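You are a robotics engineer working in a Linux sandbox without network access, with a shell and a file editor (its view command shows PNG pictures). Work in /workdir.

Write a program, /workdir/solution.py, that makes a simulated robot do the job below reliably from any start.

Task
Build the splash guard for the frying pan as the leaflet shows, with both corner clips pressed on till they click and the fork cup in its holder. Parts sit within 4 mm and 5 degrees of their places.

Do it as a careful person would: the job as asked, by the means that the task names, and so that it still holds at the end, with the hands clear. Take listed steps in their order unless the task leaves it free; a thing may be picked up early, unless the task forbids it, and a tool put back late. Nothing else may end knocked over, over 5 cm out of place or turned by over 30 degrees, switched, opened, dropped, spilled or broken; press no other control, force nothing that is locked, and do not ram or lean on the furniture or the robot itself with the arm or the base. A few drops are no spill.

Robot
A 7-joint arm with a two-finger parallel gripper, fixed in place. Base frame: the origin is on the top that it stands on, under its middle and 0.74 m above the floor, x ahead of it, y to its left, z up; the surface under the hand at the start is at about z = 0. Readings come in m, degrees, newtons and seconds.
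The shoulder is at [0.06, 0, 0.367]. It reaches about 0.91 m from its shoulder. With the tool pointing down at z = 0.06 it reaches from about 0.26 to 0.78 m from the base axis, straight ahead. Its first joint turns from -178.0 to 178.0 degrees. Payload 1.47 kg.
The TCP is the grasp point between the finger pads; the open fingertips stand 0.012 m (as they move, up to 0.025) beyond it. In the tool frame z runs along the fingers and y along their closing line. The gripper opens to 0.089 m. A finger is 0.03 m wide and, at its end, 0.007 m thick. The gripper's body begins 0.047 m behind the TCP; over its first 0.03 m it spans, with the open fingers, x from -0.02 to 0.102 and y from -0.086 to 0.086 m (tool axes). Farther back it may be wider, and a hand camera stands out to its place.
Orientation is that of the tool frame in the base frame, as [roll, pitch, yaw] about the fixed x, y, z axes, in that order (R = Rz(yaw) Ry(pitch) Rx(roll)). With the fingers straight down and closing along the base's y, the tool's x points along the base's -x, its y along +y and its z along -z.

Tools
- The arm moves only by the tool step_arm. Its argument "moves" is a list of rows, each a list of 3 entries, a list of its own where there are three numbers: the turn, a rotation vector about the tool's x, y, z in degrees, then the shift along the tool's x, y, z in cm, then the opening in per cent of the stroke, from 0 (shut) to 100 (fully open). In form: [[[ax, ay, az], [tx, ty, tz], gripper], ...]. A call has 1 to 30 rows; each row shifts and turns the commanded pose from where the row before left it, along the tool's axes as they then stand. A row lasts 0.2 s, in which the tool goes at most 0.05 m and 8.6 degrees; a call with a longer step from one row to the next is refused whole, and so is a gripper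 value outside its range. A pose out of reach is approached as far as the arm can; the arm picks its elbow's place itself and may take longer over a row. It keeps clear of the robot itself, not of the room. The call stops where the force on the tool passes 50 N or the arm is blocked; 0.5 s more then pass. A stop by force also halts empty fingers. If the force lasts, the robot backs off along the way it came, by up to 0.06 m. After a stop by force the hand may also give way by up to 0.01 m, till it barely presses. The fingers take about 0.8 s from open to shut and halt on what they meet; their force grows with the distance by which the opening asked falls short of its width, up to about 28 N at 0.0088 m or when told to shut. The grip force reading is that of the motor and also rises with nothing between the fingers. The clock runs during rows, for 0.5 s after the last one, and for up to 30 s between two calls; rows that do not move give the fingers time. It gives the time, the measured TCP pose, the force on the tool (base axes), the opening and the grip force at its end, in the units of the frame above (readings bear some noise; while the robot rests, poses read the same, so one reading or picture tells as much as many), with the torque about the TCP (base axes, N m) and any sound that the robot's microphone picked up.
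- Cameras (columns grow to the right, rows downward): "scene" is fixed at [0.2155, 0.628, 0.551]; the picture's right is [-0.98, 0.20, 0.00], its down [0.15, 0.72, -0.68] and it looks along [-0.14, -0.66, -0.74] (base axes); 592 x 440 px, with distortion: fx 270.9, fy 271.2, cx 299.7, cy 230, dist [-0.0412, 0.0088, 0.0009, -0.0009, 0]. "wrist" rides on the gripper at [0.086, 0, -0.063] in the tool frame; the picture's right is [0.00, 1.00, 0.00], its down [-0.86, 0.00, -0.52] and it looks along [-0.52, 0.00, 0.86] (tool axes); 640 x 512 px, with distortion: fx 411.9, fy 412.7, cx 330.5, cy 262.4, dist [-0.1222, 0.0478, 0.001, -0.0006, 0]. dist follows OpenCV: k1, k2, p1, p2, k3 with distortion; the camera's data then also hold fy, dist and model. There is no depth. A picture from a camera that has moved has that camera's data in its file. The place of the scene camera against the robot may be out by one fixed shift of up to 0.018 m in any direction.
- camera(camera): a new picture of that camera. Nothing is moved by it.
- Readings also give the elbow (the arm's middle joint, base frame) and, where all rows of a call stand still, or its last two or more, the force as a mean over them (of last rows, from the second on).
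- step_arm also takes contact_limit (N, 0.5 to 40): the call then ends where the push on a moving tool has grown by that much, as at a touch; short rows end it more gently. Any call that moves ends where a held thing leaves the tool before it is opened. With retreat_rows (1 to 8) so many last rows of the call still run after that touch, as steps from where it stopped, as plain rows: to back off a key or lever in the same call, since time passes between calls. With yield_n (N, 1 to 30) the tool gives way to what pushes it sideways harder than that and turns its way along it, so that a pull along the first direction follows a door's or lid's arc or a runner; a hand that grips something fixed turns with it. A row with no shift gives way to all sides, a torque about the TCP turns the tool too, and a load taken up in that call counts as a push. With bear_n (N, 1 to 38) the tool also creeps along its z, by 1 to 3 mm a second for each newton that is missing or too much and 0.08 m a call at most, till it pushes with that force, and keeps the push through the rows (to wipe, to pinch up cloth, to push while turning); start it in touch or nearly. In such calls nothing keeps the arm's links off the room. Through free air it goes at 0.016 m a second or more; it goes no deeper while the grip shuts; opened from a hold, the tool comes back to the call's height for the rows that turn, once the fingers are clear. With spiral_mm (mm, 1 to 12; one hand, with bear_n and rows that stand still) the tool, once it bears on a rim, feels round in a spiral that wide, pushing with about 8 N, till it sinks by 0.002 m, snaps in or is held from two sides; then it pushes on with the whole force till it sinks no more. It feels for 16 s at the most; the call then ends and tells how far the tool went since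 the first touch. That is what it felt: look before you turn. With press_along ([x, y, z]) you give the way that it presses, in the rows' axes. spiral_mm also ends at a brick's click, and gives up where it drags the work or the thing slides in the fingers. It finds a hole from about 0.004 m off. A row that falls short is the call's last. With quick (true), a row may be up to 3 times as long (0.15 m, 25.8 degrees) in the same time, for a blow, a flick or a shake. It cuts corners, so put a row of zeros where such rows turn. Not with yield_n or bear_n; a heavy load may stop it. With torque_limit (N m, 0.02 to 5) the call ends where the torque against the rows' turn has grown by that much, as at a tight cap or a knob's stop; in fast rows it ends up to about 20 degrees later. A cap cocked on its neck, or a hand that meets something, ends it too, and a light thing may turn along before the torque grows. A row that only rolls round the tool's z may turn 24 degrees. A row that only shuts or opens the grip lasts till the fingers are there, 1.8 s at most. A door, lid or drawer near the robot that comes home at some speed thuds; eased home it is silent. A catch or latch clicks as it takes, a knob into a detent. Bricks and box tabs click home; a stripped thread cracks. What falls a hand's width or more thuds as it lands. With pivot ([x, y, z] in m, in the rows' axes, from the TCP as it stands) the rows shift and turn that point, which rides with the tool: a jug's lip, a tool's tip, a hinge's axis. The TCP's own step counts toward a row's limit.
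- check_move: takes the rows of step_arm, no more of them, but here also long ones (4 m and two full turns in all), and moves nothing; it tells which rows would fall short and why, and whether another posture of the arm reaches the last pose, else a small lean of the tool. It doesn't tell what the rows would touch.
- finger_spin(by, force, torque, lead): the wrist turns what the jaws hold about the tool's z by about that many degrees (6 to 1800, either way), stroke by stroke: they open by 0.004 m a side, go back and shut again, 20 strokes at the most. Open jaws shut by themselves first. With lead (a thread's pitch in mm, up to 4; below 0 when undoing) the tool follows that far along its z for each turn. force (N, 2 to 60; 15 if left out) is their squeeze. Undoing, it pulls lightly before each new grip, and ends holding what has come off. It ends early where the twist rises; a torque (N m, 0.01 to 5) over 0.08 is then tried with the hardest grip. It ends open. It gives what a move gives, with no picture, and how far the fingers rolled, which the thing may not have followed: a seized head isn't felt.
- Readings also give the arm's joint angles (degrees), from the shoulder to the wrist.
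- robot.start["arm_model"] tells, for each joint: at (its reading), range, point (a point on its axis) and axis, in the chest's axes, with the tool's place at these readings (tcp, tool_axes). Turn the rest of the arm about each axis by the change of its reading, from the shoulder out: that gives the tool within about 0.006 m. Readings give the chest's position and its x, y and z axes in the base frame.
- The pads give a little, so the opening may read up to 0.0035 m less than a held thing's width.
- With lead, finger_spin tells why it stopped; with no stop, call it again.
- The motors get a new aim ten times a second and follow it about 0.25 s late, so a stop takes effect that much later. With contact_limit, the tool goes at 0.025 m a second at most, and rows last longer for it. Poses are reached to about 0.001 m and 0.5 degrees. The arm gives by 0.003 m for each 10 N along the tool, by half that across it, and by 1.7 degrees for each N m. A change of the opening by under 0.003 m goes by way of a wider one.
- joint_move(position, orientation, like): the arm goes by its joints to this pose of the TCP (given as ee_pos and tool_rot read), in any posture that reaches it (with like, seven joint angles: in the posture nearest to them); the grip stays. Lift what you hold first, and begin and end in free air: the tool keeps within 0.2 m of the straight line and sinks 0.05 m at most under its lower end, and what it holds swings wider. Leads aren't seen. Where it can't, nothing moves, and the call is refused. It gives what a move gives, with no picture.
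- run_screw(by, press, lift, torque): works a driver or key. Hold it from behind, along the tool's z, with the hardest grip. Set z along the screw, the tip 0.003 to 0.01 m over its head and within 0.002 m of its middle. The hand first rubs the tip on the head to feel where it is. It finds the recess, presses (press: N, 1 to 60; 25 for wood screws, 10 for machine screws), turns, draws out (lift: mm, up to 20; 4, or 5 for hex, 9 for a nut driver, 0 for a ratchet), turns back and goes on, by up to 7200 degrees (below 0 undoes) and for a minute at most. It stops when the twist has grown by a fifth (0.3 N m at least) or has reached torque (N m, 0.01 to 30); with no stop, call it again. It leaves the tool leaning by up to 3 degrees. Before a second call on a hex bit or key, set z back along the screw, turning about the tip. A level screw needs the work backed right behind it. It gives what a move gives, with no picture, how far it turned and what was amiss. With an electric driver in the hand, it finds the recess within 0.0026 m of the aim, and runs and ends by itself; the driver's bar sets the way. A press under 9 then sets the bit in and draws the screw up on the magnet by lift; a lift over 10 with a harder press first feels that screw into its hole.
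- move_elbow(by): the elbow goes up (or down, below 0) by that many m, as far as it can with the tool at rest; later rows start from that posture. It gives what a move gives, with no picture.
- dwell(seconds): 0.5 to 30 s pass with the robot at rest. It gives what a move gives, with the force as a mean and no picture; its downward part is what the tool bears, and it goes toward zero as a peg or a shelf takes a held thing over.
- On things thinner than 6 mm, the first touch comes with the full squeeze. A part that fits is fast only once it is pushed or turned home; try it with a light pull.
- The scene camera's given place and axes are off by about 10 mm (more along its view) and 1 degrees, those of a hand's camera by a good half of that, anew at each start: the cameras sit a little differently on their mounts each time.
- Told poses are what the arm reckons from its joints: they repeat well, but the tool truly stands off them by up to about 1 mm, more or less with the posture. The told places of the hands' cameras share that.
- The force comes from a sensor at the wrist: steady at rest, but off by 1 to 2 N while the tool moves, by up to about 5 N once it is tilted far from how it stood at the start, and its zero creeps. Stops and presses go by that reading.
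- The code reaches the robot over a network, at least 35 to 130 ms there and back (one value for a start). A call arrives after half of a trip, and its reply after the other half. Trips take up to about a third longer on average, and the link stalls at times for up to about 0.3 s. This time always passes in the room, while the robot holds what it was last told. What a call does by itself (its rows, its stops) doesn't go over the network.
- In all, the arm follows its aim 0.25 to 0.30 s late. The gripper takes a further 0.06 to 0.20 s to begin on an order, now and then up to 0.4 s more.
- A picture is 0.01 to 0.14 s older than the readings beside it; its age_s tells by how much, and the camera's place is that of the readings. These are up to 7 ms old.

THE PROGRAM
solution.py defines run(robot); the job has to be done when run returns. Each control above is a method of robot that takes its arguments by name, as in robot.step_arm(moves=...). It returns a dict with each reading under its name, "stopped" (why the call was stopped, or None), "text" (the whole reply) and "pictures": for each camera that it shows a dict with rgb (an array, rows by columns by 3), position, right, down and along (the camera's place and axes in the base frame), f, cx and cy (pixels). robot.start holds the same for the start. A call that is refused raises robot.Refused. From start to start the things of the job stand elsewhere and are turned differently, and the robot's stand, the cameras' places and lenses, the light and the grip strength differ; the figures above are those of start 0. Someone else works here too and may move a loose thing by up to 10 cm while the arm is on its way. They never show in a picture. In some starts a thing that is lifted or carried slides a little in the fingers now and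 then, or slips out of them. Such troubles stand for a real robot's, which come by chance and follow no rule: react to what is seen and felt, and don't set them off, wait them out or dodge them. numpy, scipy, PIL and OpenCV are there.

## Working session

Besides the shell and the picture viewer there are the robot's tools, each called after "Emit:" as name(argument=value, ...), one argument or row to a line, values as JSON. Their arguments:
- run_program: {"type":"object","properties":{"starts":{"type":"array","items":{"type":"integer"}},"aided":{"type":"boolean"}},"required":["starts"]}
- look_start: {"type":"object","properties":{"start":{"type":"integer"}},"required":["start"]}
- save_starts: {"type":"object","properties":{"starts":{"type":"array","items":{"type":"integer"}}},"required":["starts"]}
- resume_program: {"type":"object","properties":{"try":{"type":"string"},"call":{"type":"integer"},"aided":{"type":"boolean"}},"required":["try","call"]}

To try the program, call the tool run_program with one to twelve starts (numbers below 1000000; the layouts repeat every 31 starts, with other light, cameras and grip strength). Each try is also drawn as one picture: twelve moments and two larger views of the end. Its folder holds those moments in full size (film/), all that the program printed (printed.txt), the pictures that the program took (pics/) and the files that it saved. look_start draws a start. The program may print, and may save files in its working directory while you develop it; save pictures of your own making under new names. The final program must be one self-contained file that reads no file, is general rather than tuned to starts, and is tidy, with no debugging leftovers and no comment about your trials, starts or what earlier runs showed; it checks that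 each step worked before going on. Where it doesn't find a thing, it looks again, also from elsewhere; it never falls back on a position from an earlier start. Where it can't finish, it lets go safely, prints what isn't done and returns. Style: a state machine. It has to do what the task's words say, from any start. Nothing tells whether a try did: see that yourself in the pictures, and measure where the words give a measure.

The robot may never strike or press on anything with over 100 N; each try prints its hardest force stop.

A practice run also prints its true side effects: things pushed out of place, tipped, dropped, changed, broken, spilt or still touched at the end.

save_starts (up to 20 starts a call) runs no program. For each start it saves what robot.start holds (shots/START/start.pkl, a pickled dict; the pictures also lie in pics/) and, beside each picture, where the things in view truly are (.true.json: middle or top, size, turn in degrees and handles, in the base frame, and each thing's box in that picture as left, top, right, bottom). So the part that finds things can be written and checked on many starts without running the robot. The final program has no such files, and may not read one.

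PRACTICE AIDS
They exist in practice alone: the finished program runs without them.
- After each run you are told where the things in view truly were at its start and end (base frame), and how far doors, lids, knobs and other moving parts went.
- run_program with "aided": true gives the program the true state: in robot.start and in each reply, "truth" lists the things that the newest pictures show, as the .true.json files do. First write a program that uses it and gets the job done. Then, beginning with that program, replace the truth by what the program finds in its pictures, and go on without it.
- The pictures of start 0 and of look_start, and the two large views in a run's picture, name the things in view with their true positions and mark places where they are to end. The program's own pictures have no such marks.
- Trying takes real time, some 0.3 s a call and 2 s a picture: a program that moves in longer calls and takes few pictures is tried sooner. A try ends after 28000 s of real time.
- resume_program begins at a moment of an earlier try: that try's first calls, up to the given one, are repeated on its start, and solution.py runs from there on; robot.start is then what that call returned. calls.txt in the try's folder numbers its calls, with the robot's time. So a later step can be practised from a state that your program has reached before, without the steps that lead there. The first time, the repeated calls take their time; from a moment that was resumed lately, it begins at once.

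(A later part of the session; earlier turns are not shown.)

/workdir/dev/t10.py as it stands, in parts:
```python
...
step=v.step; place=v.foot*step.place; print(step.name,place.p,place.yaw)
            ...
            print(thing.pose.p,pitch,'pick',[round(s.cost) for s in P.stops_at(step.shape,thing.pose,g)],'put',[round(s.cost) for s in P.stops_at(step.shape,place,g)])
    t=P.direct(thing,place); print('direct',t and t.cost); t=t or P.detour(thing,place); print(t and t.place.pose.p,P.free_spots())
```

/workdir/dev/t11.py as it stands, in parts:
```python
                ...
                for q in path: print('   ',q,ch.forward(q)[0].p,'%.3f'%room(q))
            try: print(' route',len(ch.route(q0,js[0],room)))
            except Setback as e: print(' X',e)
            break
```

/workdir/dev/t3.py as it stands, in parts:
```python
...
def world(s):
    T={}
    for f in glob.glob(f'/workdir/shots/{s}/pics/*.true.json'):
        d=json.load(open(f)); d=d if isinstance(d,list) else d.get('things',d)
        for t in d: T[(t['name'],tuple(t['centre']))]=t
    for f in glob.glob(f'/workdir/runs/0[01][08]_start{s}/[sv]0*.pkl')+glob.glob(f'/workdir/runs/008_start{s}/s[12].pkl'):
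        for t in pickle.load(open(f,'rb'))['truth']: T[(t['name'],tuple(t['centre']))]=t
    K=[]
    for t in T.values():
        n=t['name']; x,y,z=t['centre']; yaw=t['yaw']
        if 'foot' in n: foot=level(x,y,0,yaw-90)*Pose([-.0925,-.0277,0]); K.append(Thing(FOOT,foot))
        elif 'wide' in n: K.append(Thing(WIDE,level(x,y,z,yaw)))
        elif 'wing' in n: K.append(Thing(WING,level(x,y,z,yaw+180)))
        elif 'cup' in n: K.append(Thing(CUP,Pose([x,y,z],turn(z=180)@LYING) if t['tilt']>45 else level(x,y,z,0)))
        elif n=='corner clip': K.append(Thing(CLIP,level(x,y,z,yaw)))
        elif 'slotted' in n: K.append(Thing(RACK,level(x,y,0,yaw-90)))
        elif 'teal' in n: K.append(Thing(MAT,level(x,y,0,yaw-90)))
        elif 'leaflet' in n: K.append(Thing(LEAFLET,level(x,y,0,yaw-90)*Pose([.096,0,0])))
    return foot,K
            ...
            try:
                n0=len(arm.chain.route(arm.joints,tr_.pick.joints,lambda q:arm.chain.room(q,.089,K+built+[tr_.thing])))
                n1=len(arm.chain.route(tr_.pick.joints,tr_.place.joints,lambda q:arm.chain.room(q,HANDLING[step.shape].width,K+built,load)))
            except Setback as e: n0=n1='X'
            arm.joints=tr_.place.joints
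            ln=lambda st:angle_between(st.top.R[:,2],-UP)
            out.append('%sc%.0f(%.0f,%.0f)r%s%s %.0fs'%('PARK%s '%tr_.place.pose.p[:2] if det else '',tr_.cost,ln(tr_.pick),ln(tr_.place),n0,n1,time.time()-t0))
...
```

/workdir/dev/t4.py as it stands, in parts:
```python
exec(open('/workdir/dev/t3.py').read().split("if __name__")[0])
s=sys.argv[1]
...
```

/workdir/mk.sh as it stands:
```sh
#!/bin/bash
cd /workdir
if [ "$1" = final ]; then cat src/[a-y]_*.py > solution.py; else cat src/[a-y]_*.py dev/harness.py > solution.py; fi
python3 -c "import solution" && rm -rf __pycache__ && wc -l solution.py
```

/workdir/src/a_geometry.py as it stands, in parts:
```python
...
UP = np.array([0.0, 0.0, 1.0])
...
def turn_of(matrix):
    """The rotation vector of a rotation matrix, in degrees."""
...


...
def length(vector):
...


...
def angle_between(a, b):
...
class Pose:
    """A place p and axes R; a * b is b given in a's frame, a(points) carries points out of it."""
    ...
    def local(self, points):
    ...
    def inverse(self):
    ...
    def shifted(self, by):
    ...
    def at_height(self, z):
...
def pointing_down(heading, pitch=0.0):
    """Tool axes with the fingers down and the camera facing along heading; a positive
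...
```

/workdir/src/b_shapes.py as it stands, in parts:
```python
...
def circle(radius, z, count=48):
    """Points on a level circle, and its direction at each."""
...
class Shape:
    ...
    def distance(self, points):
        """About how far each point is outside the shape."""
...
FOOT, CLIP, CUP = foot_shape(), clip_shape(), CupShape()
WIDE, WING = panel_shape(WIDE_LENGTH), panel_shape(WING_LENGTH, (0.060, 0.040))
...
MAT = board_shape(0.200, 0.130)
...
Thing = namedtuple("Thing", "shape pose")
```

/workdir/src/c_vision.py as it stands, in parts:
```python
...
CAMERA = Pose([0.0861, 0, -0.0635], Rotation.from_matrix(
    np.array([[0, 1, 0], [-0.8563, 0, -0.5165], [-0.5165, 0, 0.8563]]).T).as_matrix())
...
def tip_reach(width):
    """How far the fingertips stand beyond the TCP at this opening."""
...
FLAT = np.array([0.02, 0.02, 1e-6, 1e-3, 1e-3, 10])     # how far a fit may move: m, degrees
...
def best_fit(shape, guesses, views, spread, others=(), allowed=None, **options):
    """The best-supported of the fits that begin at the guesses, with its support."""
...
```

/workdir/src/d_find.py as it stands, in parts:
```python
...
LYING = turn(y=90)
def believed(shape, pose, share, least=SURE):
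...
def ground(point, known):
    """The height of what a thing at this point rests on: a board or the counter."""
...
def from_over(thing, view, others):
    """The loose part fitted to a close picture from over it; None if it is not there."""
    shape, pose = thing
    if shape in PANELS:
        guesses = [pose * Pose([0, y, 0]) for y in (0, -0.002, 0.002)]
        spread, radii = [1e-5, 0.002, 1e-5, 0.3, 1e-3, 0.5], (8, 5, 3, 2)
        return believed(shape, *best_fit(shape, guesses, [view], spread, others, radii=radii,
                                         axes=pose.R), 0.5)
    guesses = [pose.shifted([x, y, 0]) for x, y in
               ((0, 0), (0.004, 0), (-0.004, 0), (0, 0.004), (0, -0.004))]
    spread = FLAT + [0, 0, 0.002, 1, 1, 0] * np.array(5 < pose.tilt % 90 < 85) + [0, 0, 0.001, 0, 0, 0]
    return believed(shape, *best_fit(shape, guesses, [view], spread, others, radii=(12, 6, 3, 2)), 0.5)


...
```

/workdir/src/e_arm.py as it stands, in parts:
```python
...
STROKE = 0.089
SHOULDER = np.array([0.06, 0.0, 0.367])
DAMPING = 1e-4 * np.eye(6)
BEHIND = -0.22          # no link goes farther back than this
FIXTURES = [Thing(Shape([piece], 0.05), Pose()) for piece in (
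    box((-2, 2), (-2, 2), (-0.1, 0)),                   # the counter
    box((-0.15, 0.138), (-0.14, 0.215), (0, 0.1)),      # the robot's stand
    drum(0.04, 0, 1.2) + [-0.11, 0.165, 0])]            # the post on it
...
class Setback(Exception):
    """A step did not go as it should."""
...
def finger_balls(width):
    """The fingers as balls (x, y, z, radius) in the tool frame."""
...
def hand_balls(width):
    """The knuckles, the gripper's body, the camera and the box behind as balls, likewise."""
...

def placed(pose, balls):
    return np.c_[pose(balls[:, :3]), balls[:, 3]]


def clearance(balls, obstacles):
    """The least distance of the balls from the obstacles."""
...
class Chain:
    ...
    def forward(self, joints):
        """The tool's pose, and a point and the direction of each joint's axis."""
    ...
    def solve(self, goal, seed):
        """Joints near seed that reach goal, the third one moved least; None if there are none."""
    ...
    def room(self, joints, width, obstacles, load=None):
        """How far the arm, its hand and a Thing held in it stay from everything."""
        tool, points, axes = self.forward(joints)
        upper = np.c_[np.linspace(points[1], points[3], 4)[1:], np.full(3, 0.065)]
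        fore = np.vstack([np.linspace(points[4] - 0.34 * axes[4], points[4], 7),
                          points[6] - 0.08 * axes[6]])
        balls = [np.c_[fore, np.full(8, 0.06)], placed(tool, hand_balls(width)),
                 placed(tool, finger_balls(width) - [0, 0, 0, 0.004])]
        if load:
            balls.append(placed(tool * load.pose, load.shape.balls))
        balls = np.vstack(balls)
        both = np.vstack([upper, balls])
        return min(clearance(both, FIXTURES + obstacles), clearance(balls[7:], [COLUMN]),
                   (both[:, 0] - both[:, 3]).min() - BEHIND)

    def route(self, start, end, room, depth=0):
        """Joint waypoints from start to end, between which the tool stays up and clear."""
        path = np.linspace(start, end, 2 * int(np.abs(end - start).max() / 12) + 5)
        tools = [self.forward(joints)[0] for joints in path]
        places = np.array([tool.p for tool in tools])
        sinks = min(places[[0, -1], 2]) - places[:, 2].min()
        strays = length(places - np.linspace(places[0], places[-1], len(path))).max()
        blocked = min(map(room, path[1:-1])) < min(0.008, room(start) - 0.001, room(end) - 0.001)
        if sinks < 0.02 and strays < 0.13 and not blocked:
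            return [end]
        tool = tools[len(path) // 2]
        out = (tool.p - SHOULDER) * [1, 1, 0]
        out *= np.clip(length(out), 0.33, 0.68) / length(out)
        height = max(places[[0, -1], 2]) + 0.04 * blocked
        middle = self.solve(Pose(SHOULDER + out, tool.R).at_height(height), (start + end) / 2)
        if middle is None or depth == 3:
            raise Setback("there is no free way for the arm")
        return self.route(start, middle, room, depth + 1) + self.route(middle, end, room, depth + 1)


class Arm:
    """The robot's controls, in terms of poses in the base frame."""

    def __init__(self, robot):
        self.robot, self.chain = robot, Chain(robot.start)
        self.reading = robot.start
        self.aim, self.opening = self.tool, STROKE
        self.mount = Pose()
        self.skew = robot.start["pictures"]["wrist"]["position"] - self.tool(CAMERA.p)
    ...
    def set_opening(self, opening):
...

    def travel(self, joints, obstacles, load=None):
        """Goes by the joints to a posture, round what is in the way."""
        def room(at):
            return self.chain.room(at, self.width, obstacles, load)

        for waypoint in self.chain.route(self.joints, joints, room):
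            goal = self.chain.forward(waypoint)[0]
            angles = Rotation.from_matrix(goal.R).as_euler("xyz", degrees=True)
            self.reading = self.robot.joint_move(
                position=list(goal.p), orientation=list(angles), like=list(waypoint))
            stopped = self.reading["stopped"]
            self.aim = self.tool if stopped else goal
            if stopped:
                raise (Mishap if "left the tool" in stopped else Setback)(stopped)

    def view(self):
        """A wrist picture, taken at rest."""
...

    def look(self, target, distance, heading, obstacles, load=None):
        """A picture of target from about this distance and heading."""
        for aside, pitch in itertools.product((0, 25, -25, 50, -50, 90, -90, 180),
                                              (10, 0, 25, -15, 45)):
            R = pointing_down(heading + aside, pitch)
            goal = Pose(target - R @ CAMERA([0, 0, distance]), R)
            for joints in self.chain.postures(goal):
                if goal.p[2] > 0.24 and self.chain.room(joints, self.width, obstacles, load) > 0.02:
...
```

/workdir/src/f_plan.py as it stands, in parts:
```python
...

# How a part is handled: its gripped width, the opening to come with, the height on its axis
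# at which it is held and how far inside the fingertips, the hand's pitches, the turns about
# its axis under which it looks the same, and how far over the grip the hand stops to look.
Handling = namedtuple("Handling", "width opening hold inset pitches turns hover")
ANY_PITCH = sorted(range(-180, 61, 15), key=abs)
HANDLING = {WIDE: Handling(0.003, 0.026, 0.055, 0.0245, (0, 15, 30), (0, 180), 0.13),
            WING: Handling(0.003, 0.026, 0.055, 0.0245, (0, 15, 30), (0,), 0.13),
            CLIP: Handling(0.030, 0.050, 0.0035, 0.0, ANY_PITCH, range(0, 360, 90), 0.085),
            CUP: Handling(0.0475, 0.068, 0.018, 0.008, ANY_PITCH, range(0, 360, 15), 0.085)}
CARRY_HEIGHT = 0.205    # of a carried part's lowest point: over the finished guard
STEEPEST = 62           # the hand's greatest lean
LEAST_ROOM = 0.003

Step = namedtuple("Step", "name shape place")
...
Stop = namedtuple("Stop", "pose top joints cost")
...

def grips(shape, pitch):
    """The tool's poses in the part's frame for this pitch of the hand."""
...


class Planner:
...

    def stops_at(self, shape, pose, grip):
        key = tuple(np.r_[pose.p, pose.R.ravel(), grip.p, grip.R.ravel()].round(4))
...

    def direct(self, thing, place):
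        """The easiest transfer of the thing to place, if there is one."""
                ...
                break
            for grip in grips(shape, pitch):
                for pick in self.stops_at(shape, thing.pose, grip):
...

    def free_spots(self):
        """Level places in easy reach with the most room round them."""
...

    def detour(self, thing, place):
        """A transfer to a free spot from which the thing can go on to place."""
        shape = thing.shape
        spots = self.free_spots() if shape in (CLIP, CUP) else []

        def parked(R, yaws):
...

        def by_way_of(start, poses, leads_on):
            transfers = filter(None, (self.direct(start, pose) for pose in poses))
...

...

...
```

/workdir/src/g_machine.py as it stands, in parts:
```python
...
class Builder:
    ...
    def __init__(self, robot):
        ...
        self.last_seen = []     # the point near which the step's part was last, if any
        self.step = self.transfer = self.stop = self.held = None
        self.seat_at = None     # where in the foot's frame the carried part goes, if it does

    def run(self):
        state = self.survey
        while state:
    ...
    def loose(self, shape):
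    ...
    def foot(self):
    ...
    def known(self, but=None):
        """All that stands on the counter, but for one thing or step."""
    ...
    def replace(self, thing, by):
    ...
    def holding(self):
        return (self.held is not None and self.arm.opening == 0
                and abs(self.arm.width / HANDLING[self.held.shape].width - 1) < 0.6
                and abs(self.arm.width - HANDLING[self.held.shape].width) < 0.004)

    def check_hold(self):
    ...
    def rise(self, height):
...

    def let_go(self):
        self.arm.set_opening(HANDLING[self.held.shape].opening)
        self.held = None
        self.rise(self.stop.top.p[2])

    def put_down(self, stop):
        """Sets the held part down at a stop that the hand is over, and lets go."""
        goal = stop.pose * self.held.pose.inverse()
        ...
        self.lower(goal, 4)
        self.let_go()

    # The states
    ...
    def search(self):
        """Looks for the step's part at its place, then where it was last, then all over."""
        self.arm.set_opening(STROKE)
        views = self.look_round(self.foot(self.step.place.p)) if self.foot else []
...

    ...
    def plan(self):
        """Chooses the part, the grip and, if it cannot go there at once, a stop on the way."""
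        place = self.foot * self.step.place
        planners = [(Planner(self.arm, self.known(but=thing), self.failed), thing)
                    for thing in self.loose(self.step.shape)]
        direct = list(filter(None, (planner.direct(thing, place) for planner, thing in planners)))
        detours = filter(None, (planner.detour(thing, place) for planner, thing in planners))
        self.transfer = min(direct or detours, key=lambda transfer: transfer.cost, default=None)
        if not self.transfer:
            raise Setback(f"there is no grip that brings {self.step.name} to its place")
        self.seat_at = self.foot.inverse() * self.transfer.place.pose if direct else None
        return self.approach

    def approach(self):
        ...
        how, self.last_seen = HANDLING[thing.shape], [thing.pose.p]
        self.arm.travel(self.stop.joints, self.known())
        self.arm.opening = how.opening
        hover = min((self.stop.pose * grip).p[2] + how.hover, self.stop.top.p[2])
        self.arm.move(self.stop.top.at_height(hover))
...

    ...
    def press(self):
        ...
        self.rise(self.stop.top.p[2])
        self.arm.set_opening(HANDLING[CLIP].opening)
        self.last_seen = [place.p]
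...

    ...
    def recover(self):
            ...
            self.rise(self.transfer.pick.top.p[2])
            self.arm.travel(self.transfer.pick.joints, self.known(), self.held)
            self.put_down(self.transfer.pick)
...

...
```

```bash
cd /workdir && cp -r src src_v14 && python3 - <<'EOF'
import re
def sub(f,a,b,n=1):
    s=open(f).read(); assert s.count(a)>=1,(f,a); 
    if n==1: assert s.count(a)==1,(f,a,s.count(a))
    open(f,'w').write(s.replace(a,b))
f='src/e_arm.py'; s=open(f).read()
i=s.index('    def route(self'); j=s.index('class Arm:')
s=s[:i]+'''    def passable(self, start, end, room):
        """Whether the tool stays up, near its straight line and clear between two postures."""
        path = np.linspace(start, end, 2 * int(np.abs(end - start).max() / 12) + 5)
        places = np.array([self.forward(joints)[0].p for joints in path])
        sinks = min(places[[0, -1], 2]) - places[:, 2].min()
        strays = length(places - np.linspace(places[0], places[-1], len(path))).max()
        least = min(WAY_ROOM, room(start) - 0.001, room(end) - 0.001)
        return sinks < 0.02 and strays < 0.13 and all(room(at) >= least for at in path[1:-1])

    def route(self, start, end, room, depth=3):
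        """Postures that lead from start to end, each passable from the last; or None."""
        if self.passable(start, end, room):
            return [end]
        first, tool, last = (self.forward(at)[0] for at in (start, (start + end) / 2, end))
        out = (tool.p - SHOULDER) * [1, 1, 0]
        reach, height = np.clip(length(out), 0.33, 0.68), max(first.p[2], last.p[2])
        for reach, lift in ((reach, 0), (reach, 0.05), (0.56, 0.05)) if depth else ():
            goal = Pose(SHOULDER + out * reach / length(out), tool.R).at_height(height + lift)
            middle = self.solve(goal, (start + end) / 2)
            if middle is not None and room(middle) > WAY_ROOM:
                there = self.route(start, middle, room, depth - 1)
                onward = there and self.route(middle, end, room, depth - 1)
                if onward:
                    return there + onward
        return None


'''+s[j:]
open(f,'w').write(s)
sub(f,'''BEHIND = -0.22          # no link goes farther back than this
''','''BEHIND = -0.22          # no link goes farther back than this
WAY_ROOM = 0.008        # kept from everything on the way between two postures
''')
sub(f,'''    def travel(self, joints, obstacles, load=None):
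        """Goes by the joints to a posture, round what is in the way."""
        def room(at):
            return self.chain.room(at, self.width, obstacles, load)

        for waypoint in self.chain.route(self.joints, joints, room):
''','''    def travel(self, postures, obstacles, load=None):
        """Goes by the joints to the first of the postures to which there is a free way."""
        room = partial(self.chain.room, width=self.width, obstacles=obstacles, load=load)
        routes = (self.chain.route(self.joints, joints, room) for joints in postures)
        route = next(filter(None, routes), None)
        if not route:
            raise Setback("there is no free way for the arm")
        for waypoint in route:
''')
s=open(f).read(); i=s.index('    def look(self')
s=s[:i]+'''    def look(self, target, distance, heading, obstacles):
        """A picture of target from about this distance and heading."""
        axes = (pointing_down(heading + aside, pitch)
                for aside in (0, 25, -25, 50, -50, 90, -90, 180) for pitch in (10, 0, 25, -15, 45))
        goals = (Pose(target - R @ CAMERA([0, 0, distance]), R) for R in axes)
        postures = (joints for goal in goals if goal.p[2] > 0.24
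                    for joints in self.chain.postures(goal)
                    if self.chain.room(joints, self.width, obstacles) > 0.02)
        self.travel(itertools.islice(postures, 12), obstacles)
        return self.view()
'''
open(f,'w').write(s)
sub(f,'''def placed(pose, balls):''','''def gripper_balls(width):
    """Both together; the fingers, whose place is best known, may come nearer to things."""
    return np.vstack([hand_balls(width), finger_balls(width) - [0, 0, 0, 0.004]])


def placed(pose, balls):''')
sub(f,'''        balls = [np.c_[fore, np.full(8, 0.06)], placed(tool, hand_balls(width)),
                 placed(tool, finger_balls(width) - [0, 0, 0, 0.004])]
''','''        balls = [np.c_[fore, np.full(8, 0.06)], placed(tool, gripper_balls(width))]
''')

f='src/f_plan.py'
sub(f,'''# How a part is handled: its gripped width, the opening to come with, the height on its axis
# at which it is held and how far inside the fingertips, the hand's pitches, the turns about
# its axis under which it looks the same, and how far over the grip the hand stops to look.
Handling = namedtuple("Handling", "width opening hold inset pitches turns hover")''',
'''# How a part is handled: its width, how much wider the fingers open round it, the height on its
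# axis at which it is held and how far inside the fingertips, the hand's pitches, the turns about
# its axis under which it looks the same, and how far over the grip the hand stops to look.
Handling = namedtuple("Handling", "width slack hold inset pitches turns hover")''')
sub(f,'0.003, 0.026,','0.003, 0.015,',2)
sub(f,'0.030, 0.050,','0.030, 0.020,')
sub(f,'0.0475, 0.068,','0.0475, 0.020,')
sub(f,'CARRY_HEIGHT = 0.205    #','CARRY_HEIGHT = 0.22     #')
sub(f,'LEAST_ROOM = 0.003\n','ROOMS = 0.003, -0.004   # what is kept between the hand\'s balls and things: as a rule, and at need\n')
s=open(f).read(); i=s.index('def grips('); j=s.index('    def stops_at(')
s=s[:i]+'''def grips(shape, pitch, twists=(0,)):
    """The tool's poses in the part's frame for this pitch of the hand."""
    how = HANDLING[shape]
    for heading in (0, 180) if shape is WING else twists:
        grip = (Pose([0, 0, how.hold], pointing_down(heading, pitch))
                * Pose([0, 0, how.inset - tip_reach(how.width)]))
        if clearance(placed(grip, hand_balls(how.width)[2:]), [Thing(shape, Pose())]) > 0:
            yield grip


def span(shape, grip):
    """How wide the part is between the fingers of this grip."""
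    return np.ptp(shape.corners @ grip.R[:, 1])


class Planner:
    """Chooses how one part is gripped, so that it can be both taken and put down."""

    def __init__(self, arm, obstacles, failed, least_room=ROOMS[0]):
        self.chain, self.joints, self.least_room = arm.chain, arm.joints, least_room
        self.obstacles, self.failed, self.stops = obstacles, failed, {}

    def stop(self, shape, pose, grip):
        """The hand's way straight down to a part at pose; None if it is not free."""
        tool, width = pose * grip, span(shape, grip) + HANDLING[shape].slack
        lean = angle_between(tool.R[:, 2], -UP)
        if lean > STEEPEST or abs(tool.R[2, 1]) > 0.3:
            return None
        top = tool.shifted(UP * max(CARRY_HEIGHT - pose(shape.corners)[:, 2].min(), 0.05))
        balls = gripper_balls(width)
        swept = [placed(tool.at_height(z), balls) for z in np.arange(tool.p[2], top.p[2], 0.01)]
        hand_room = min(clearance(np.vstack(swept), FIXTURES + self.obstacles), 0.02)
        tried = sum(length(top.p - other.p) < 0.02 and length(turn_of(top.R.T @ other.R)) < 10
                    for other in self.failed)
        for joints in self.chain.postures(tool) if hand_room >= self.least_room else ():
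            room, wrist = hand_room, joints[4]
            for z in np.linspace(tool.p[2], top.p[2], 4):
                joints = self.chain.solve(tool.at_height(z), joints)
                if joints is None or abs(joints[4] - wrist) > 70:
                    break
                room = min(room, self.chain.room(joints, width, self.obstacles))
            else:
                if room >= self.least_room:
                    strain = abs(joints[2]) / 2 + max(abs(joints[6]) - 155, 0)
                    cost = lean + strain + 1500 * (0.02 - room) + 60 * tried
                    return Stop(pose, top, joints, cost)
        return None

'''+s[j:]
open(f,'w').write(s)
sub(f,'def direct(self, thing, place):','def direct(self, thing, place, twists=(0,)):')
sub(f,'for grip in grips(shape, pitch):','for grip in grips(shape, pitch, twists):')
s=open(f).read(); i=s.index('        def by_way_of(')
s=s[:i]+'''        def by_way_of(start, poses, leads_on, twists=(0,)):
            transfers = filter(None, (self.direct(start, pose, twists) for pose in poses))
            return next((transfer for transfer in transfers
                         if leads_on(Thing(shape, transfer.place.pose))), None)

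        def standing(start, twists=(0,)):
            return by_way_of(start, parked(np.eye(3), (0, 30, 60) if shape is CLIP else (0,)),
                             lambda there: self.direct(there, place), twists)

        if shape is CLIP and thing.pose.tilt < 10:      # if need be, it is taken by its corners
            return standing(thing) or standing(thing, range(15, 90, 15))
        return standing(thing) or by_way_of(
            thing, parked(LYING, range(0, 360, 45)),
            lambda there: self.direct(there, place) or standing(there))
'''
open(f,'w').write(s)

f='src/g_machine.py'
sub(f,'''        return (self.held is not None and self.arm.opening == 0
                and abs(self.arm.width / HANDLING[self.held.shape].width - 1) < 0.6
                and abs(self.arm.width - HANDLING[self.held.shape].width) < 0.004)
''','''        if self.held is None or self.arm.opening > 0:
            return False
        shape = self.held.shape
        least = max(0.4 * HANDLING[shape].width, HANDLING[shape].width - 0.004)
        return least < self.arm.width < span(shape, self.transfer.grip) + 0.003
''')
sub(f,'''    def let_go(self):
        self.arm.set_opening(HANDLING[self.held.shape].opening)
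        self.held = None
        self.rise(self.stop.top.p[2])
''','''    def let_go(self):
        """Opens the fingers, if they are shut, and rises to the top of the present stop."""
        if self.arm.opening == 0:
            self.arm.set_opening(self.arm.width + HANDLING[self.step.shape].slack)
        self.held = None
        self.rise(self.stop.top.p[2] if self.stop else 0.33)
''')
sub(f,'''        place = self.foot * self.step.place
        planners = [(Planner(self.arm, self.known(but=thing), self.failed), thing)
                    for thing in self.loose(self.step.shape)]
        direct = list(filter(None, (planner.direct(thing, place) for planner, thing in planners)))
        detours = filter(None, (planner.detour(thing, place) for planner, thing in planners))
        self.transfer = min(direct or detours, key=lambda transfer: transfer.cost, default=None)
        if not self.transfer:
            raise Setback(f"there is no grip that brings {self.step.name} to its place")
        self.seat_at = self.foot.inverse() * self.transfer.place.pose if direct else None
        return self.approach
''','''        place = self.foot * self.step.place
        for room, way in itertools.product(ROOMS, (Planner.direct, Planner.detour)):
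            transfers = [way(Planner(self.arm, self.known(but=thing), self.failed, room),
                             thing, place) for thing in self.loose(self.step.shape)]
            if any(transfers):
                self.transfer = min(filter(None, transfers), key=lambda transfer: transfer.cost)
                goal = self.foot.inverse() * self.transfer.place.pose
                self.seat_at = goal if way is Planner.direct else None
                return self.approach
        raise Setback(f"there is no grip that brings {self.step.name} to its place")
''')
sub(f,'self.arm.travel(self.stop.joints,','self.arm.travel([self.stop.joints],',2)
sub(f,'self.arm.travel(self.transfer.pick.joints,','self.arm.travel([self.transfer.pick.joints],')
sub(f,'self.arm.opening = how.opening\n','self.arm.opening = span(thing.shape, grip) + how.slack\n')
sub(f,'self.arm.set_opening(HANDLING[CLIP].opening)','self.arm.set_opening(STROKE)')
sub(f,'''            self.held = None
            self.arm.set_opening(max(self.arm.opening, self.arm.width + 0.012,
                                     HANDLING[self.step.shape].opening))
            self.rise(self.stop.top.p[2])
''','''            self.let_go()
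''')
sub(f,'''            self.arm.set_opening(HANDLING[self.held.shape].opening)
        elif self.arm.opening == 0:
            self.arm.set_opening(self.arm.width + 0.012)
        self.rise(0.33)
''','''        self.let_go()
''')
f='src/d_find.py'
sub(f,'''    spread = FLAT + [0, 0, 0.002, 1, 1, 0] * np.array(5 < pose.tilt % 90 < 85) + [0, 0, 0.001, 0, 0, 0]
    return believed(shape, *best_fit(shape, guesses, [view], spread, others, radii=(12, 6, 3, 2)), 0.5)
''','''    leans = 5 < pose.tilt % 90 < 85
    spread = FLAT + ([0, 0, 0.003, 1, 1, 0] if leans else [0, 0, 0.001, 0, 0, 0])
    fitted = best_fit(shape, guesses, [view], spread, others, radii=(12, 6, 3, 2))
    return believed(shape, *fitted, 0.5)
''')
EOF
./mk.sh
python3 - <<'EOF'
import re
s=open('/workdir/dev/t3.py').read()
s=s.replace("""            try:
                n0=len(arm.chain.route(arm.joints,tr_.pick.joints,lambda q:arm.chain.room(q,.089,K+built+[tr_.thing])))
                n1=len(arm.chain.route(tr_.pick.joints,tr_.place.joints,lambda q:arm.chain.room(q,HANDLING[step.shape].width,K+built,load)))
            except Setback as e: n0=n1='X'
""","""            n0=len(arm.chain.route(arm.joints,tr_.pick.joints,lambda q:arm.chain.room(q,.089,K+built+[tr_.thing])) or []) or 'X'
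            n1=len(arm.chain.route(tr_.pick.joints,tr_.place.joints,lambda q:arm.chain.room(q,HANDLING[step.shape].width,K+built,load)) or []) or 'X'
""")
s=s.replace("glob.glob(f'/workdir/runs/0[01][08]_start{s}/[sv]0*.pkl')+","glob.glob(f'/workdir/runs/0[01][08234]_start{s}/[sv]0[0-6].pkl')+")
open('/workdir/dev/t3.py','w').write(s)
s=open('/workdir/dev/t11.py').read()
s=s.replace("""            try: print(' route',len(ch.route(q0,js[0],room)))
            except Setback as e: print(' X',e)
""","""            t0=time.time(); r=ch.route(q0,js[0],room); print(' route',r and len(r),'%.1fs'%(time.time()-t0))
""")
open('/workdir/dev/t11.py','w').write(s)
EOF
python3 dev/t11.py 22 13 6 23 28 2 | grep -v goal | paste - -; time python3 dev/t10.py 014_start21:v30 | tail -3; python3 dev/t10.py 014_start26:v18
```

```text
1577 solution.py
22 start [-96.  -52.1  65.8 124.4  46.3  85.4 133. ] [ 0.46 -0.06  0.34] room 0.066	 route 4 0.0s
13 start [-95.9 -52.5  73.  130.8  51.2  77.2 132. ] [ 0.46 -0.05  0.28] room 0.005	 route 4 0.0s
6 start [ -61.3   37.2   85.1  119.8  -42.2   63.8 -135.6] [0.52 0.11 0.25] room -0.025	 route 3 0.0s
23 start [ -76.    43.1   88.4  119.4  -47.6   67.8 -145.9] [0.53 0.   0.25] room -0.023	 route 3 0.0s
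28 start [ -69.    30.5   90.2  124.4  -35.6   61.1 -139.7] [0.5  0.11 0.26] room -0.015	 route 3 0.0s
2 start [  38.9    8.1    6.7  121.    -1.2   50.9 -133.7] [0.4  0.34 0.25] room -0.029	 route 1 0.0s
[0.44 0.71 0.01] 60 pick [] put [82]
direct None
[ 0.4  -0.3   0.01] [array([ 0.4 , -0.3 ,  0.03]), array([0.26, 0.6 , 0.03]), array([ 0.4 , -0.22,  0.03])]
the wing by the holder [0.49 0.22 0.09] -86.73505406602192
[('LEAFLET', array([0.11, 0.52, 0.  ]), 15), ('RACK', array([ 0.38, -0.03, -0.  ]), 171), ('MAT', array([ 0.35,  0.55, -0.  ]), 175), ('CUP', array([0.52, 0.42, 0.04]), 0), ('CLIP', array([0.36, 0.39, 0.01]), -24), ('CLIP', array([0.39, 0.67, 0.01]), -7), ('FOOT', array([0.35, 0.31, 0.  ]), -87), ('WING', array([ 0.38, -0.03,  0.08]), -9), ('WING', array([0.39, 0.02, 0.08]), -9), ('WIDE', array([0.35, 0.31, 0.09]), 3)]
[ 0.38 -0.03  0.08] 0 pick [46] put [0]
[ 0.38 -0.03  0.08] 0 pick [27] put [0]
[ 0.38 -0.03  0.08] 15 pick [68] put [16]
[ 0.38 -0.03  0.08] 15 pick [40] put [16]
[ 0.38 -0.03  0.08] 30 pick [] put [32]
[ 0.38 -0.03  0.08] 30 pick [] put [35]
direct 37.60822128450588
[0.49 0.22 0.09] [array([ 0.4 , -0.3 ,  0.03]), array([ 0.32, -0.3 ,  0.03]), array([ 0.24, -0.3 ,  0.03])]
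[0.39 0.02 0.08] 0 pick [44] put [0]
[0.39 0.02 0.08] 0 pick [27] put [0]
[0.39 0.02 0.08] 15 pick [100] put [16]
[0.39 0.02 0.08] 15 pick [40] put [16]
[0.39 0.02 0.08] 30 pick [] put [32]
[0.39 0.02 0.08] 30 pick [] put [35]
direct 37.59122699916959
[0.49 0.22 0.09] [array([ 0.4 , -0.3 ,  0.03]), array([ 0.32, -0.3 ,  0.03]), array([ 0.24, -0.3 ,  0.03])]
real	0m2.397s
user	0m2.475s
sys	0m0.036s
```

```bash
cd /workdir && (OMP_NUM_THREADS=1 python3 dev/t3.py $(seq 0 15) > /tmp/a.txt 2>&1 & OMP_NUM_THREADS=1 python3 dev/t3.py $(seq 16 30) > /tmp/b.txt 2>&1; wait); cat /tmp/a.txt /tmp/b.txt
```

```text
0 c13(0,0)r11 0s | c12(0,0)r11 0s | c3(0,0)r11 0s | c20(0,0)r11 0s | c24(0,0)r11 0s | c25(0,0)r11 0s
1 c13(0,0)r11 0s | c12(0,0)r11 0s | c4(0,0)r11 0s | c25(0,0)r11 0s | c62(15,15)r11 0s | c22(0,0)r11 0s
2 c23(0,0)r11 0s | c13(0,0)r11 0s | c22(0,0)r11 0s | c26(0,0)r21 0s | c63(15,15)r12 1s | c27(0,0)r21 1s
3 c47(15,15)r11 0s | c26(0,0)r11 0s | c46(0,0)r11 0s | c21(0,0)r11 0s | c72(15,15)r11 1s | c25(0,0)r21 0s
4 c14(0,0)r11 0s | c11(0,0)r11 0s | c3(0,0)r11 0s | c33(0,0)r11 1s | c96(30,30)r12 0s | c25(0,0)r11 0s
5 c13(0,0)r11 0s | c11(0,0)r11 0s | c4(0,0)r11 0s | c21(0,0)r11 0s | c25(0,0)r11 0s | c26(0,0)r11 0s
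6 c32(0,0)r11 0s | c19(0,0)r11 0s | c13(0,0)r11 0s | c22(0,0)r11 0s | c135(45,45)r12 0s | c51(0,0)r12 2s
7 c14(0,0)r11 0s | c12(0,0)r11 0s | c5(0,0)r11 0s | c21(0,0)r11 0s | c26(0,0)r11 0s | c74(30,30)r11 1s
8 c13(0,0)r11 0s | c12(0,0)r11 0s | c4(0,0)r11 0s | c20(0,0)r11 0s | c25(0,0)r11 0s | c23(0,0)r11 0s
9 c13(0,0)r11 0s | c12(0,0)r11 0s | c4(0,0)r11 0s | c20(0,0)r11 0s | c26(0,0)r11 0s | c22(0,0)r11 0s
10 c13(0,0)r11 0s | c11(0,0)r11 0s | c4(0,0)r11 0s | c22(0,0)r11 0s | c30(0,0)r11 0s | c55(15,15)r21 2s
11 c13(0,0)r11 0s | c16(0,0)r11 0s | c14(0,0)r11 0s | c21(0,0)r11 0s | c23(0,0)r11 0s | c52(15,15)r11 1s
12 c14(0,0)r11 0s | c12(0,0)r11 0s | c4(0,0)r11 0s | c21(0,0)r11 0s | c45(0,0)r12 0s | c74(30,30)r21 1s
13 c14(0,0)r11 0s | c18(0,0)r11 0s | c12(0,0)r11 0s | c20(0,0)r11 0s | c60(15,15)r11 0s | c56(15,15)r12 2s
14 c13(0,0)r11 0s | c17(0,0)r11 0s | c11(0,0)r11 0s | c21(0,0)r11 0s | c24(0,0)r11 0s | c155(33,60)r12 0s
15 c27(0,0)r11 0s | c11(0,0)r11 0s | c8(0,0)r11 0s | c24(0,0)r11 0s | c60(15,15)r12 1s | c22(0,0)r11 0s
16 c13(0,0)r11 0s | c12(0,0)r11 0s | c4(0,0)r11 0s | c21(0,0)r11 0s | c27(0,0)r12 0s | c22(0,0)r11 0s
17 c12(0,0)r11 0s | c17(0,0)r11 0s | c13(0,0)r11 0s | c21(0,0)r11 0s | c95(30,30)r11 0s | c35(0,0)r11 1s
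18 c13(0,0)r11 0s | c12(0,0)r11 0s | c3(0,0)r11 0s | c26(0,0)r21 0s | c28(0,0)r12 0s | c25(0,0)r21 0s
19 c24(0,0)r11 0s | c14(0,0)r11 0s | c20(0,0)r11 0s | c21(0,0)r11 0s | c63(15,15)r11 1s | c22(0,0)r11 0s
20 c13(0,0)r11 0s | c11(0,0)r11 0s | c3(0,0)r11 0s | c21(0,0)r11 0s | c61(15,15)r12 1s | c23(0,0)r11 0s
21 c13(0,0)r11 0s | c17(0,0)r11 0s | c35(0,0)r11 0s | c19(0,0)r11 0s | PARK[ 0.4 -0.3] c83(30,30)r12 2s | c26(0,0)r12 0s | c50(15,15)r11 3s
22 c22(0,0)r11 0s | c14(0,0)r11 0s | c4(0,0)r11 0s | c23(0,0)r11 0s | c54(0,0)r12 0s | c23(0,0)r11 0s
23 c13(0,0)r11 0s | c11(0,0)r11 0s | c3(0,0)r11 0s | c21(0,0)r11 0s | c42(0,0)r12 1s | c53(15,15)r21 2s
24 c13(0,0)r11 0s | c13(0,0)r11 0s | c4(0,0)r11 0s | c20(0,0)r11 0s | c39(0,0)r12 0s | c52(15,15)r21 2s
25 c22(0,0)r11 0s | c30(0,0)r11 0s | c26(0,0)r11 0s | c23(0,0)r11 0s | c53(15,15)r11 0s | c26(0,0)r11 0s
26 c12(0,0)r11 0s | c16(0,0)r11 0s | c13(0,0)r11 0s | c24(0,0)r11 0s | c59(15,15)r11 0s | c38(0,0)r11 1s
27 c13(0,0)r11 0s | c13(0,0)r11 0s | c4(0,0)r11 0s | c25(0,0)r21 0s | c52(0,0)r11 0s | c138(30,60)r21 0s
28 c13(0,0)r11 0s | c11(0,0)r11 0s | c3(0,0)r11 0s | c23(0,0)r11 0s | c63(15,15)r12 1s | c23(0,0)r11 0s
29 c14(0,0)r11 0s | c12(0,0)r11 0s | c4(0,0)r11 0s | c27(0,0)r21 1s | c97(30,30)r11 1s | c25(0,0)r11 0s
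30 c14(0,0)r11 0s | c11(0,0)r11 0s | c3(0,0)r11 0s | c22(0,0)r11 0s | c25(0,0)r11 0s | c29(0,0)r21 0s
```

View /workdir/runs/014_start21/film.png

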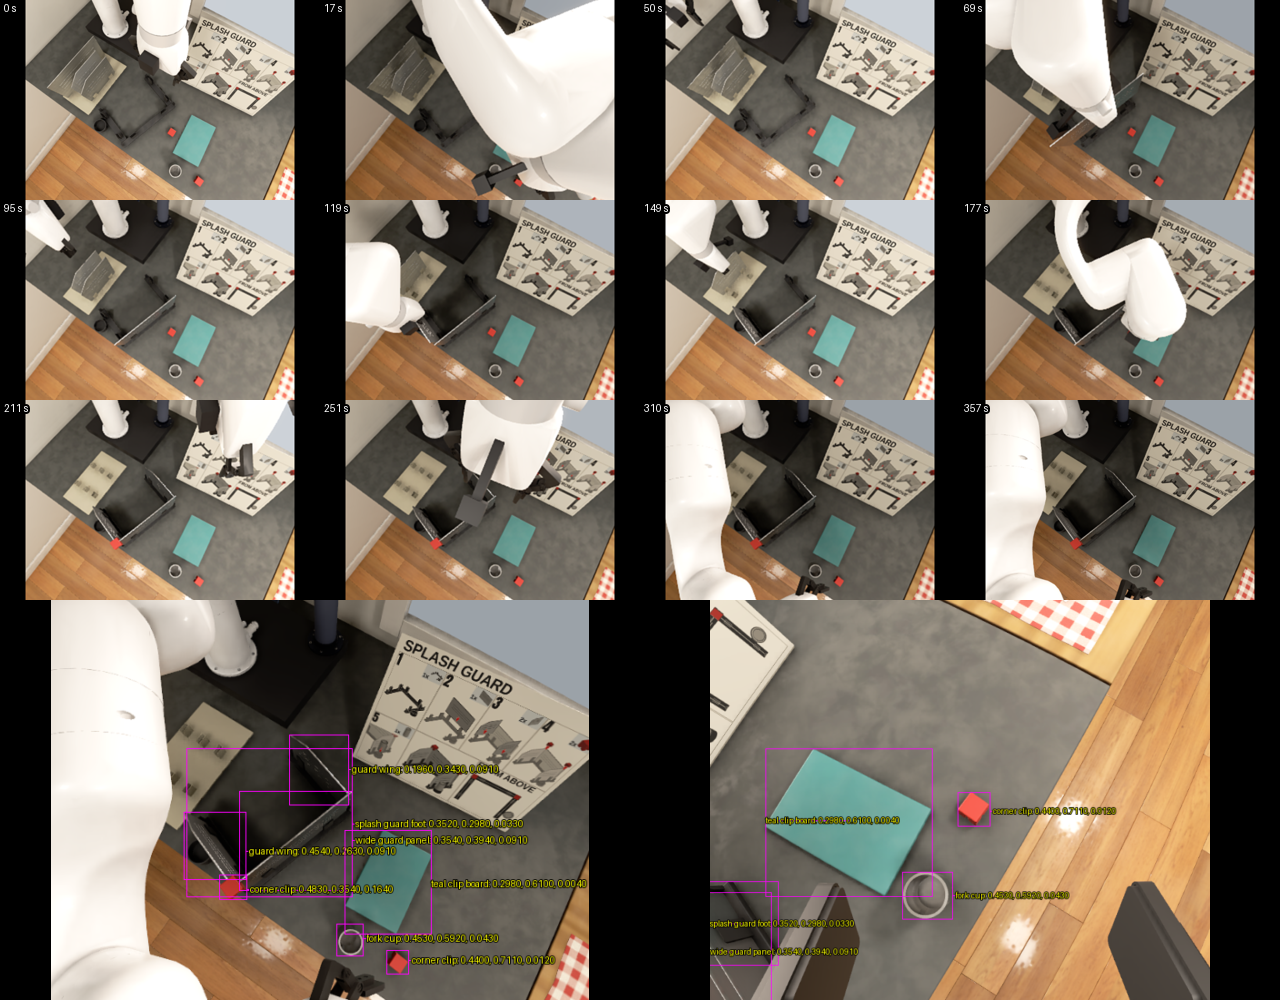

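```bash
cd /workdir && cat > dev/ed.py <<'EOF'
def sub(f,a,b,n=1):
    f='/workdir/src/'+f; s=open(f).read(); assert s.count(a)>=1,(f,a)
    if n==1: assert s.count(a)==1,(f,a,s.count(a))
    open(f,'w').write(s.replace(a,b))
def between(f,a,b,new):
    f='/workdir/src/'+f; s=open(f).read(); assert s.count(a)==1,(f,a,s.count(a)); i=s.index(a); j=s.index(b,i) if b else len(s)
    open(f,'w').write(s[:i]+new+s[j:])
EOF
python3 - <<'EOF'
exec(open('/workdir/dev/ed.py').read())
between('f_plan.py','    def free_spots(self):','    def detour(','''    def free_spots(self, near):
        """Level places among the other things, in easy reach and with room round them."""
        sides = [pose.p[1] for _, pose in self.obstacles]
        points = np.array(list(itertools.product(
            np.arange(0.24, 0.41, 0.02), np.arange(min(sides) - 0.1, max(sides) + 0.1, 0.02), [0.03])))
        rooms = np.min([shape.distance(pose.local(points)) for shape, pose in
                        FIXTURES[1:] + self.obstacles if shape is not MAT], 0)
        merit = (np.minimum(rooms, 0.16) - 0.1 * length(points - near)
                 - 0.4 * np.abs(length((points - SHOULDER)[:, :2]) - 0.53))
        spots = []
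        for point in points[np.argsort(-merit)][rooms[np.argsort(-merit)] > 0.06]:
            under = {ground(point + offset, self.obstacles) for offset in circle(0.044, 0, 12)[0]}
            if len(under) == 1 and all(length(point - spot) > 0.06 for spot in spots):
                spots.append(point)
                if len(spots) == 3:
                    break
        return spots

''')
sub('f_plan.py','self.free_spots() if','self.free_spots(thing.pose.p) if')
EOF
sed -i 's/P.free_spots()/P.free_spots(thing.pose.p)/' dev/t10.py; ./mk.sh; python3 dev/t10.py 014_start21:v30 | tail -2
```

```text
1579 solution.py
direct None
[0.26 0.6  0.02] [array([0.26, 0.6 , 0.03]), array([0.38, 0.5 , 0.03]), array([0.32, 0.6 , 0.03])]
```

Emit:
run_program(
  starts=[22,25,26,21,4,6,7],
  aided=true,
)

```text
start 22: the program ran to its end; ended at 378 s after 205 calls; force stops 0; side effects: none; picture: runs/015_start22/film.png
truly, at the start (base frame, m): splash guard foot middle [0.298, 0.235, 0.033], turned 91.0 degrees; wide guard panel middle [0.319, -0.134, 0.083], turned -7.0 degrees; guard wing middle [0.325, -0.079, 0.083], turned 173.0 degrees; guard wing middle [0.332, -0.025, 0.083], turned 173.0 degrees; fork cup middle [0.458, 0.218, 0.043], turned 46.0 degrees; corner clip middle [0.375, 0.629, 0.012], turned 3.0 degrees; corner clip middle [0.464, 0.482, 0.012], turned 20.0 degrees; slotted panel board middle [0.325, -0.082, 0.019], turned 83.0 degrees
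truly, at the end (base frame, m): splash guard foot middle [0.298, 0.235, 0.033], turned 91.0 degrees; wide guard panel middle [0.207, 0.206, 0.091], turned 91.0 degrees; guard wing middle [0.308, 0.073, 0.091], turned -179.0 degrees; guard wing middle [0.3, 0.343, 0.091], turned -179.0 degrees; fork cup middle [0.338, 0.389, 0.053], turned 47.0 degrees; corner clip middle [0.21, 0.071, 0.164], turned 92.0 degrees; corner clip middle [0.204, 0.341, 0.164], turned 91.0 degrees
carry: the wing by the holder has slipped out of the fingers
carry: the other wing has slipped out of the fingers
The splash guard is built.

start 25: the program ran to its end; ended at 289 s after 151 calls; force stops 0; side effects: none; picture: runs/015_start25/film.png
truly, at the start (base frame, m): splash guard foot middle [0.277, 0.23, 0.033], turned -78.0 degrees; wide guard panel middle [0.305, -0.128, 0.083], turned 1.0 degrees; guard wing middle [0.303, -0.073, 0.083], turned -179.0 degrees; guard wing middle [0.302, -0.018, 0.083], turned -179.0 degrees; fork cup middle [0.193, 0.51, 0.043], turned 178.0 degrees; corner clip middle [0.471, 0.172, 0.012], turned 12.0 degrees; corner clip middle [0.408, 0.547, 0.02], turned 86.0 degrees; teal clip board middle [0.347, 0.526, 0.004], turned 79.0 degrees; slotted panel board middle [0.304, -0.076, 0.019], turned 91.0 degrees
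truly, at the end (base frame, m): splash guard foot middle [0.277, 0.23, 0.033], turned -78.0 degrees; wide guard panel middle [0.361, 0.275, 0.091], turned 102.0 degrees; guard wing middle [0.239, 0.388, 0.091], turned 12.0 degrees; guard wing middle [0.294, 0.124, 0.091], turned 12.0 degrees; fork cup middle [0.265, 0.073, 0.053], turned -170.0 degrees; corner clip middle [0.333, 0.407, 0.164], turned 12.0 degrees; corner clip middle [0.388, 0.143, 0.164], turned 12.0 degrees
The splash guard is built.

start 26: the program ran to its end; ended at 567 s after 314 calls; force stops 2, the hardest at 67 N; side effects: none; picture: runs/015_start26/film.png
truly, at the start (base frame, m): splash guard foot middle [0.386, 0.216, 0.033], turned 3.0 degrees; wide guard panel middle [0.378, -0.085, 0.083], turned -9.0 degrees; guard wing middle [0.386, -0.03, 0.083], turned 171.0 degrees; guard wing middle [0.395, 0.024, 0.083], turned 171.0 degrees; fork cup middle [0.516, 0.427, 0.043], turned 169.0 degrees; corner clip middle [0.362, 0.392, 0.012], turned 156.0 degrees; corner clip middle [0.385, 0.674, 0.012], turned 171.0 degrees; slotted panel board middle [0.386, -0.033, 0.019], turned 81.0 degrees
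truly, at the end (base frame, m): splash guard foot middle [0.382, 0.221, 0.033], turned 1.0 degrees; wide guard panel middle [0.352, 0.312, 0.091], turned 1.0 degrees; guard wing middle [0.219, 0.212, 0.091], turned 91.0 degrees; guard wing middle [0.49, 0.218, 0.091], turned 91.0 degrees; fork cup middle [0.53, 0.366, 0.024], turned -167.0 degrees; corner clip middle [0.477, 0.316, 0.172], turned -172.0 degrees; corner clip middle [0.217, 0.309, 0.164], turned -179.0 degrees; teal clip board middle [0.35, 0.548, 0.004], turned 85.0 degrees
carry: the fork cup has slipped out of the fingers
approach: a move fell short (stopped in row 6: the force on the tool passed its limit at 57 N (the readings are from after the stop); the commanded pose is now the measured one)
approach: a move fell short (stopped in row 7: the force on the tool passed its limit at 67 N (the readings are from after the stop); the commanded pose is now the measured one)
grip: the fork cup is not where it was
grip: the fork cup is not where it was
grip: the fork cup is not where it was
grip: the fork cup is not where it was
grip: the fork cup is not where it was
Not done: the fork cup

start 21: the program ran to its end; ended at 340 s after 180 calls; force stops 0; side effects: none; picture: runs/015_start21/film.png
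truly, at the start (base frame, m): splash guard foot middle [0.352, 0.298, 0.033], turned -17.0 degrees; wide guard panel middle [0.323, -0.013, 0.083], turned 0.0 degrees; guard wing middle [0.323, 0.042, 0.083], turned -180.0 degrees; guard wing middle [0.323, 0.097, 0.083], turned -180.0 degrees; fork cup middle [0.453, 0.592, 0.043], turned -133.0 degrees; corner clip middle [0.328, 0.502, 0.012], turned 90.0 degrees; corner clip middle [0.44, 0.711, 0.012], turned 176.0 degrees; teal clip board middle [0.298, 0.61, 0.004], turned 95.0 degrees; splash guard leaflet middle [-0.032, 0.575, 0.133], turned 95.0 degrees
truly, at the end (base frame, m): splash guard foot middle [0.352, 0.298, 0.033], turned -17.0 degrees; wide guard panel middle [0.354, 0.394, 0.091], turned -17.0 degrees; guard wing middle [0.196, 0.342, 0.091], turned 73.0 degrees; guard wing middle [0.454, 0.262, 0.091], turned 73.0 degrees; fork cup middle [0.483, 0.212, 0.053], turned -105.0 degrees; corner clip middle [0.483, 0.354, 0.164], turned 73.0 degrees; corner clip middle [0.225, 0.434, 0.164], turned 163.0 degrees; slotted panel board middle [0.323, 0.039, 0.019], turned 90.0 degrees
The splash guard is built.

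start 4: the program ran to its end; ended at 299 s after 152 calls; force stops 0; side effects: none; picture: runs/015_start4/film.png
truly, at the start (base frame, m): splash guard foot middle [0.367, 0.282, 0.033], turned 92.0 degrees; wide guard panel middle [0.344, -0.08, 0.083], turned -5.0 degrees; guard wing middle [0.349, -0.026, 0.083], turned 175.0 degrees; guard wing middle [0.354, 0.029, 0.083], turned 175.0 degrees; fork cup middle [0.286, 0.578, 0.051], turned -12.0 degrees; corner clip middle [0.36, 0.726, 0.012], turned -10.0 degrees; corner clip middle [0.516, 0.413, 0.012], turned 77.0 degrees; slotted panel board middle [0.348, -0.028, 0.019], turned 85.0 degrees
truly, at the end (base frame, m): splash guard foot middle [0.367, 0.282, 0.033], turned 92.0 degrees; wide guard panel middle [0.276, 0.252, 0.091], turned 92.0 degrees; guard wing middle [0.377, 0.12, 0.091], turned -178.0 degrees; guard wing middle [0.369, 0.39, 0.091], turned -178.0 degrees; fork cup middle [0.406, 0.435, 0.053], turned -41.0 degrees; corner clip middle [0.28, 0.117, 0.164], turned 2.0 degrees; corner clip middle [0.272, 0.387, 0.164], turned 92.0 degrees
The splash guard is built.

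start 6: the program ran to its end; ended at 381 s after 204 calls; force stops 0; side effects: none; picture: runs/015_start6/film.png
truly, at the start (base frame, m): splash guard foot middle [0.248, 0.272, 0.033], turned -85.0 degrees; wide guard panel middle [0.304, -0.091, 0.083], turned -2.0 degrees; guard wing middle [0.306, -0.036, 0.083], turned 178.0 degrees; guard wing middle [0.308, 0.019, 0.083], turned 178.0 degrees; fork cup middle [0.137, 0.676, 0.043], turned -89.0 degrees; corner clip middle [0.324, 0.766, 0.012], turned 18.0 degrees; corner clip middle [0.45, 0.374, 0.012], turned -25.0 degrees; slotted panel board middle [0.306, -0.039, 0.019], turned 88.0 degrees
truly, at the end (base frame, m): splash guard foot middle [0.248, 0.272, 0.033], turned -85.0 degrees; wide guard panel middle [0.337, 0.307, 0.091], turned 95.0 degrees; guard wing middle [0.229, 0.434, 0.091], turned 5.0 degrees; guard wing middle [0.253, 0.164, 0.091], turned 5.0 degrees; fork cup middle [0.219, 0.118, 0.053], turned -36.0 degrees; corner clip middle [0.325, 0.442, 0.164], turned -175.0 degrees; corner clip middle [0.349, 0.173, 0.164], turned 5.0 degrees
carry: the other clip has slipped out of the fingers
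carry: the other clip has slipped out of the fingers
The splash guard is built.

start 7: the program ran to its end; ended at 304 s after 157 calls; force stops 0; side effects: none; picture: runs/015_start7/film.png
truly, at the start (base frame, m): splash guard foot middle [0.296, 0.332, 0.033], turned 89.0 degrees; wide guard panel middle [0.345, -0.045, 0.083], turned 8.0 degrees; guard wing middle [0.337, 0.009, 0.083], turned -172.0 degrees; guard wing middle [0.33, 0.064, 0.083], turned -172.0 degrees; fork cup middle [0.347, 0.734, 0.043], turned -38.0 degrees; corner clip middle [0.455, 0.352, 0.012], turned -86.0 degrees; corner clip middle [0.446, 0.548, 0.012], turned 139.0 degrees; teal clip board middle [0.294, 0.604, 0.004], turned 88.0 degrees; splash guard leaflet middle [-0.066, 0.543, 0.133], turned 99.0 degrees
truly, at the end (base frame, m): splash guard foot middle [0.296, 0.332, 0.033], turned 89.0 degrees; wide guard panel middle [0.204, 0.307, 0.091], turned 89.0 degrees; guard wing middle [0.298, 0.17, 0.091], turned 179.0 degrees; guard wing middle [0.303, 0.44, 0.091], turned 179.0 degrees; fork cup middle [0.343, 0.483, 0.053], turned -144.0 degrees; corner clip middle [0.207, 0.442, 0.164], turned -91.0 degrees; corner clip middle [0.201, 0.172, 0.164], turned 179.0 degrees
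The splash guard is built.
```

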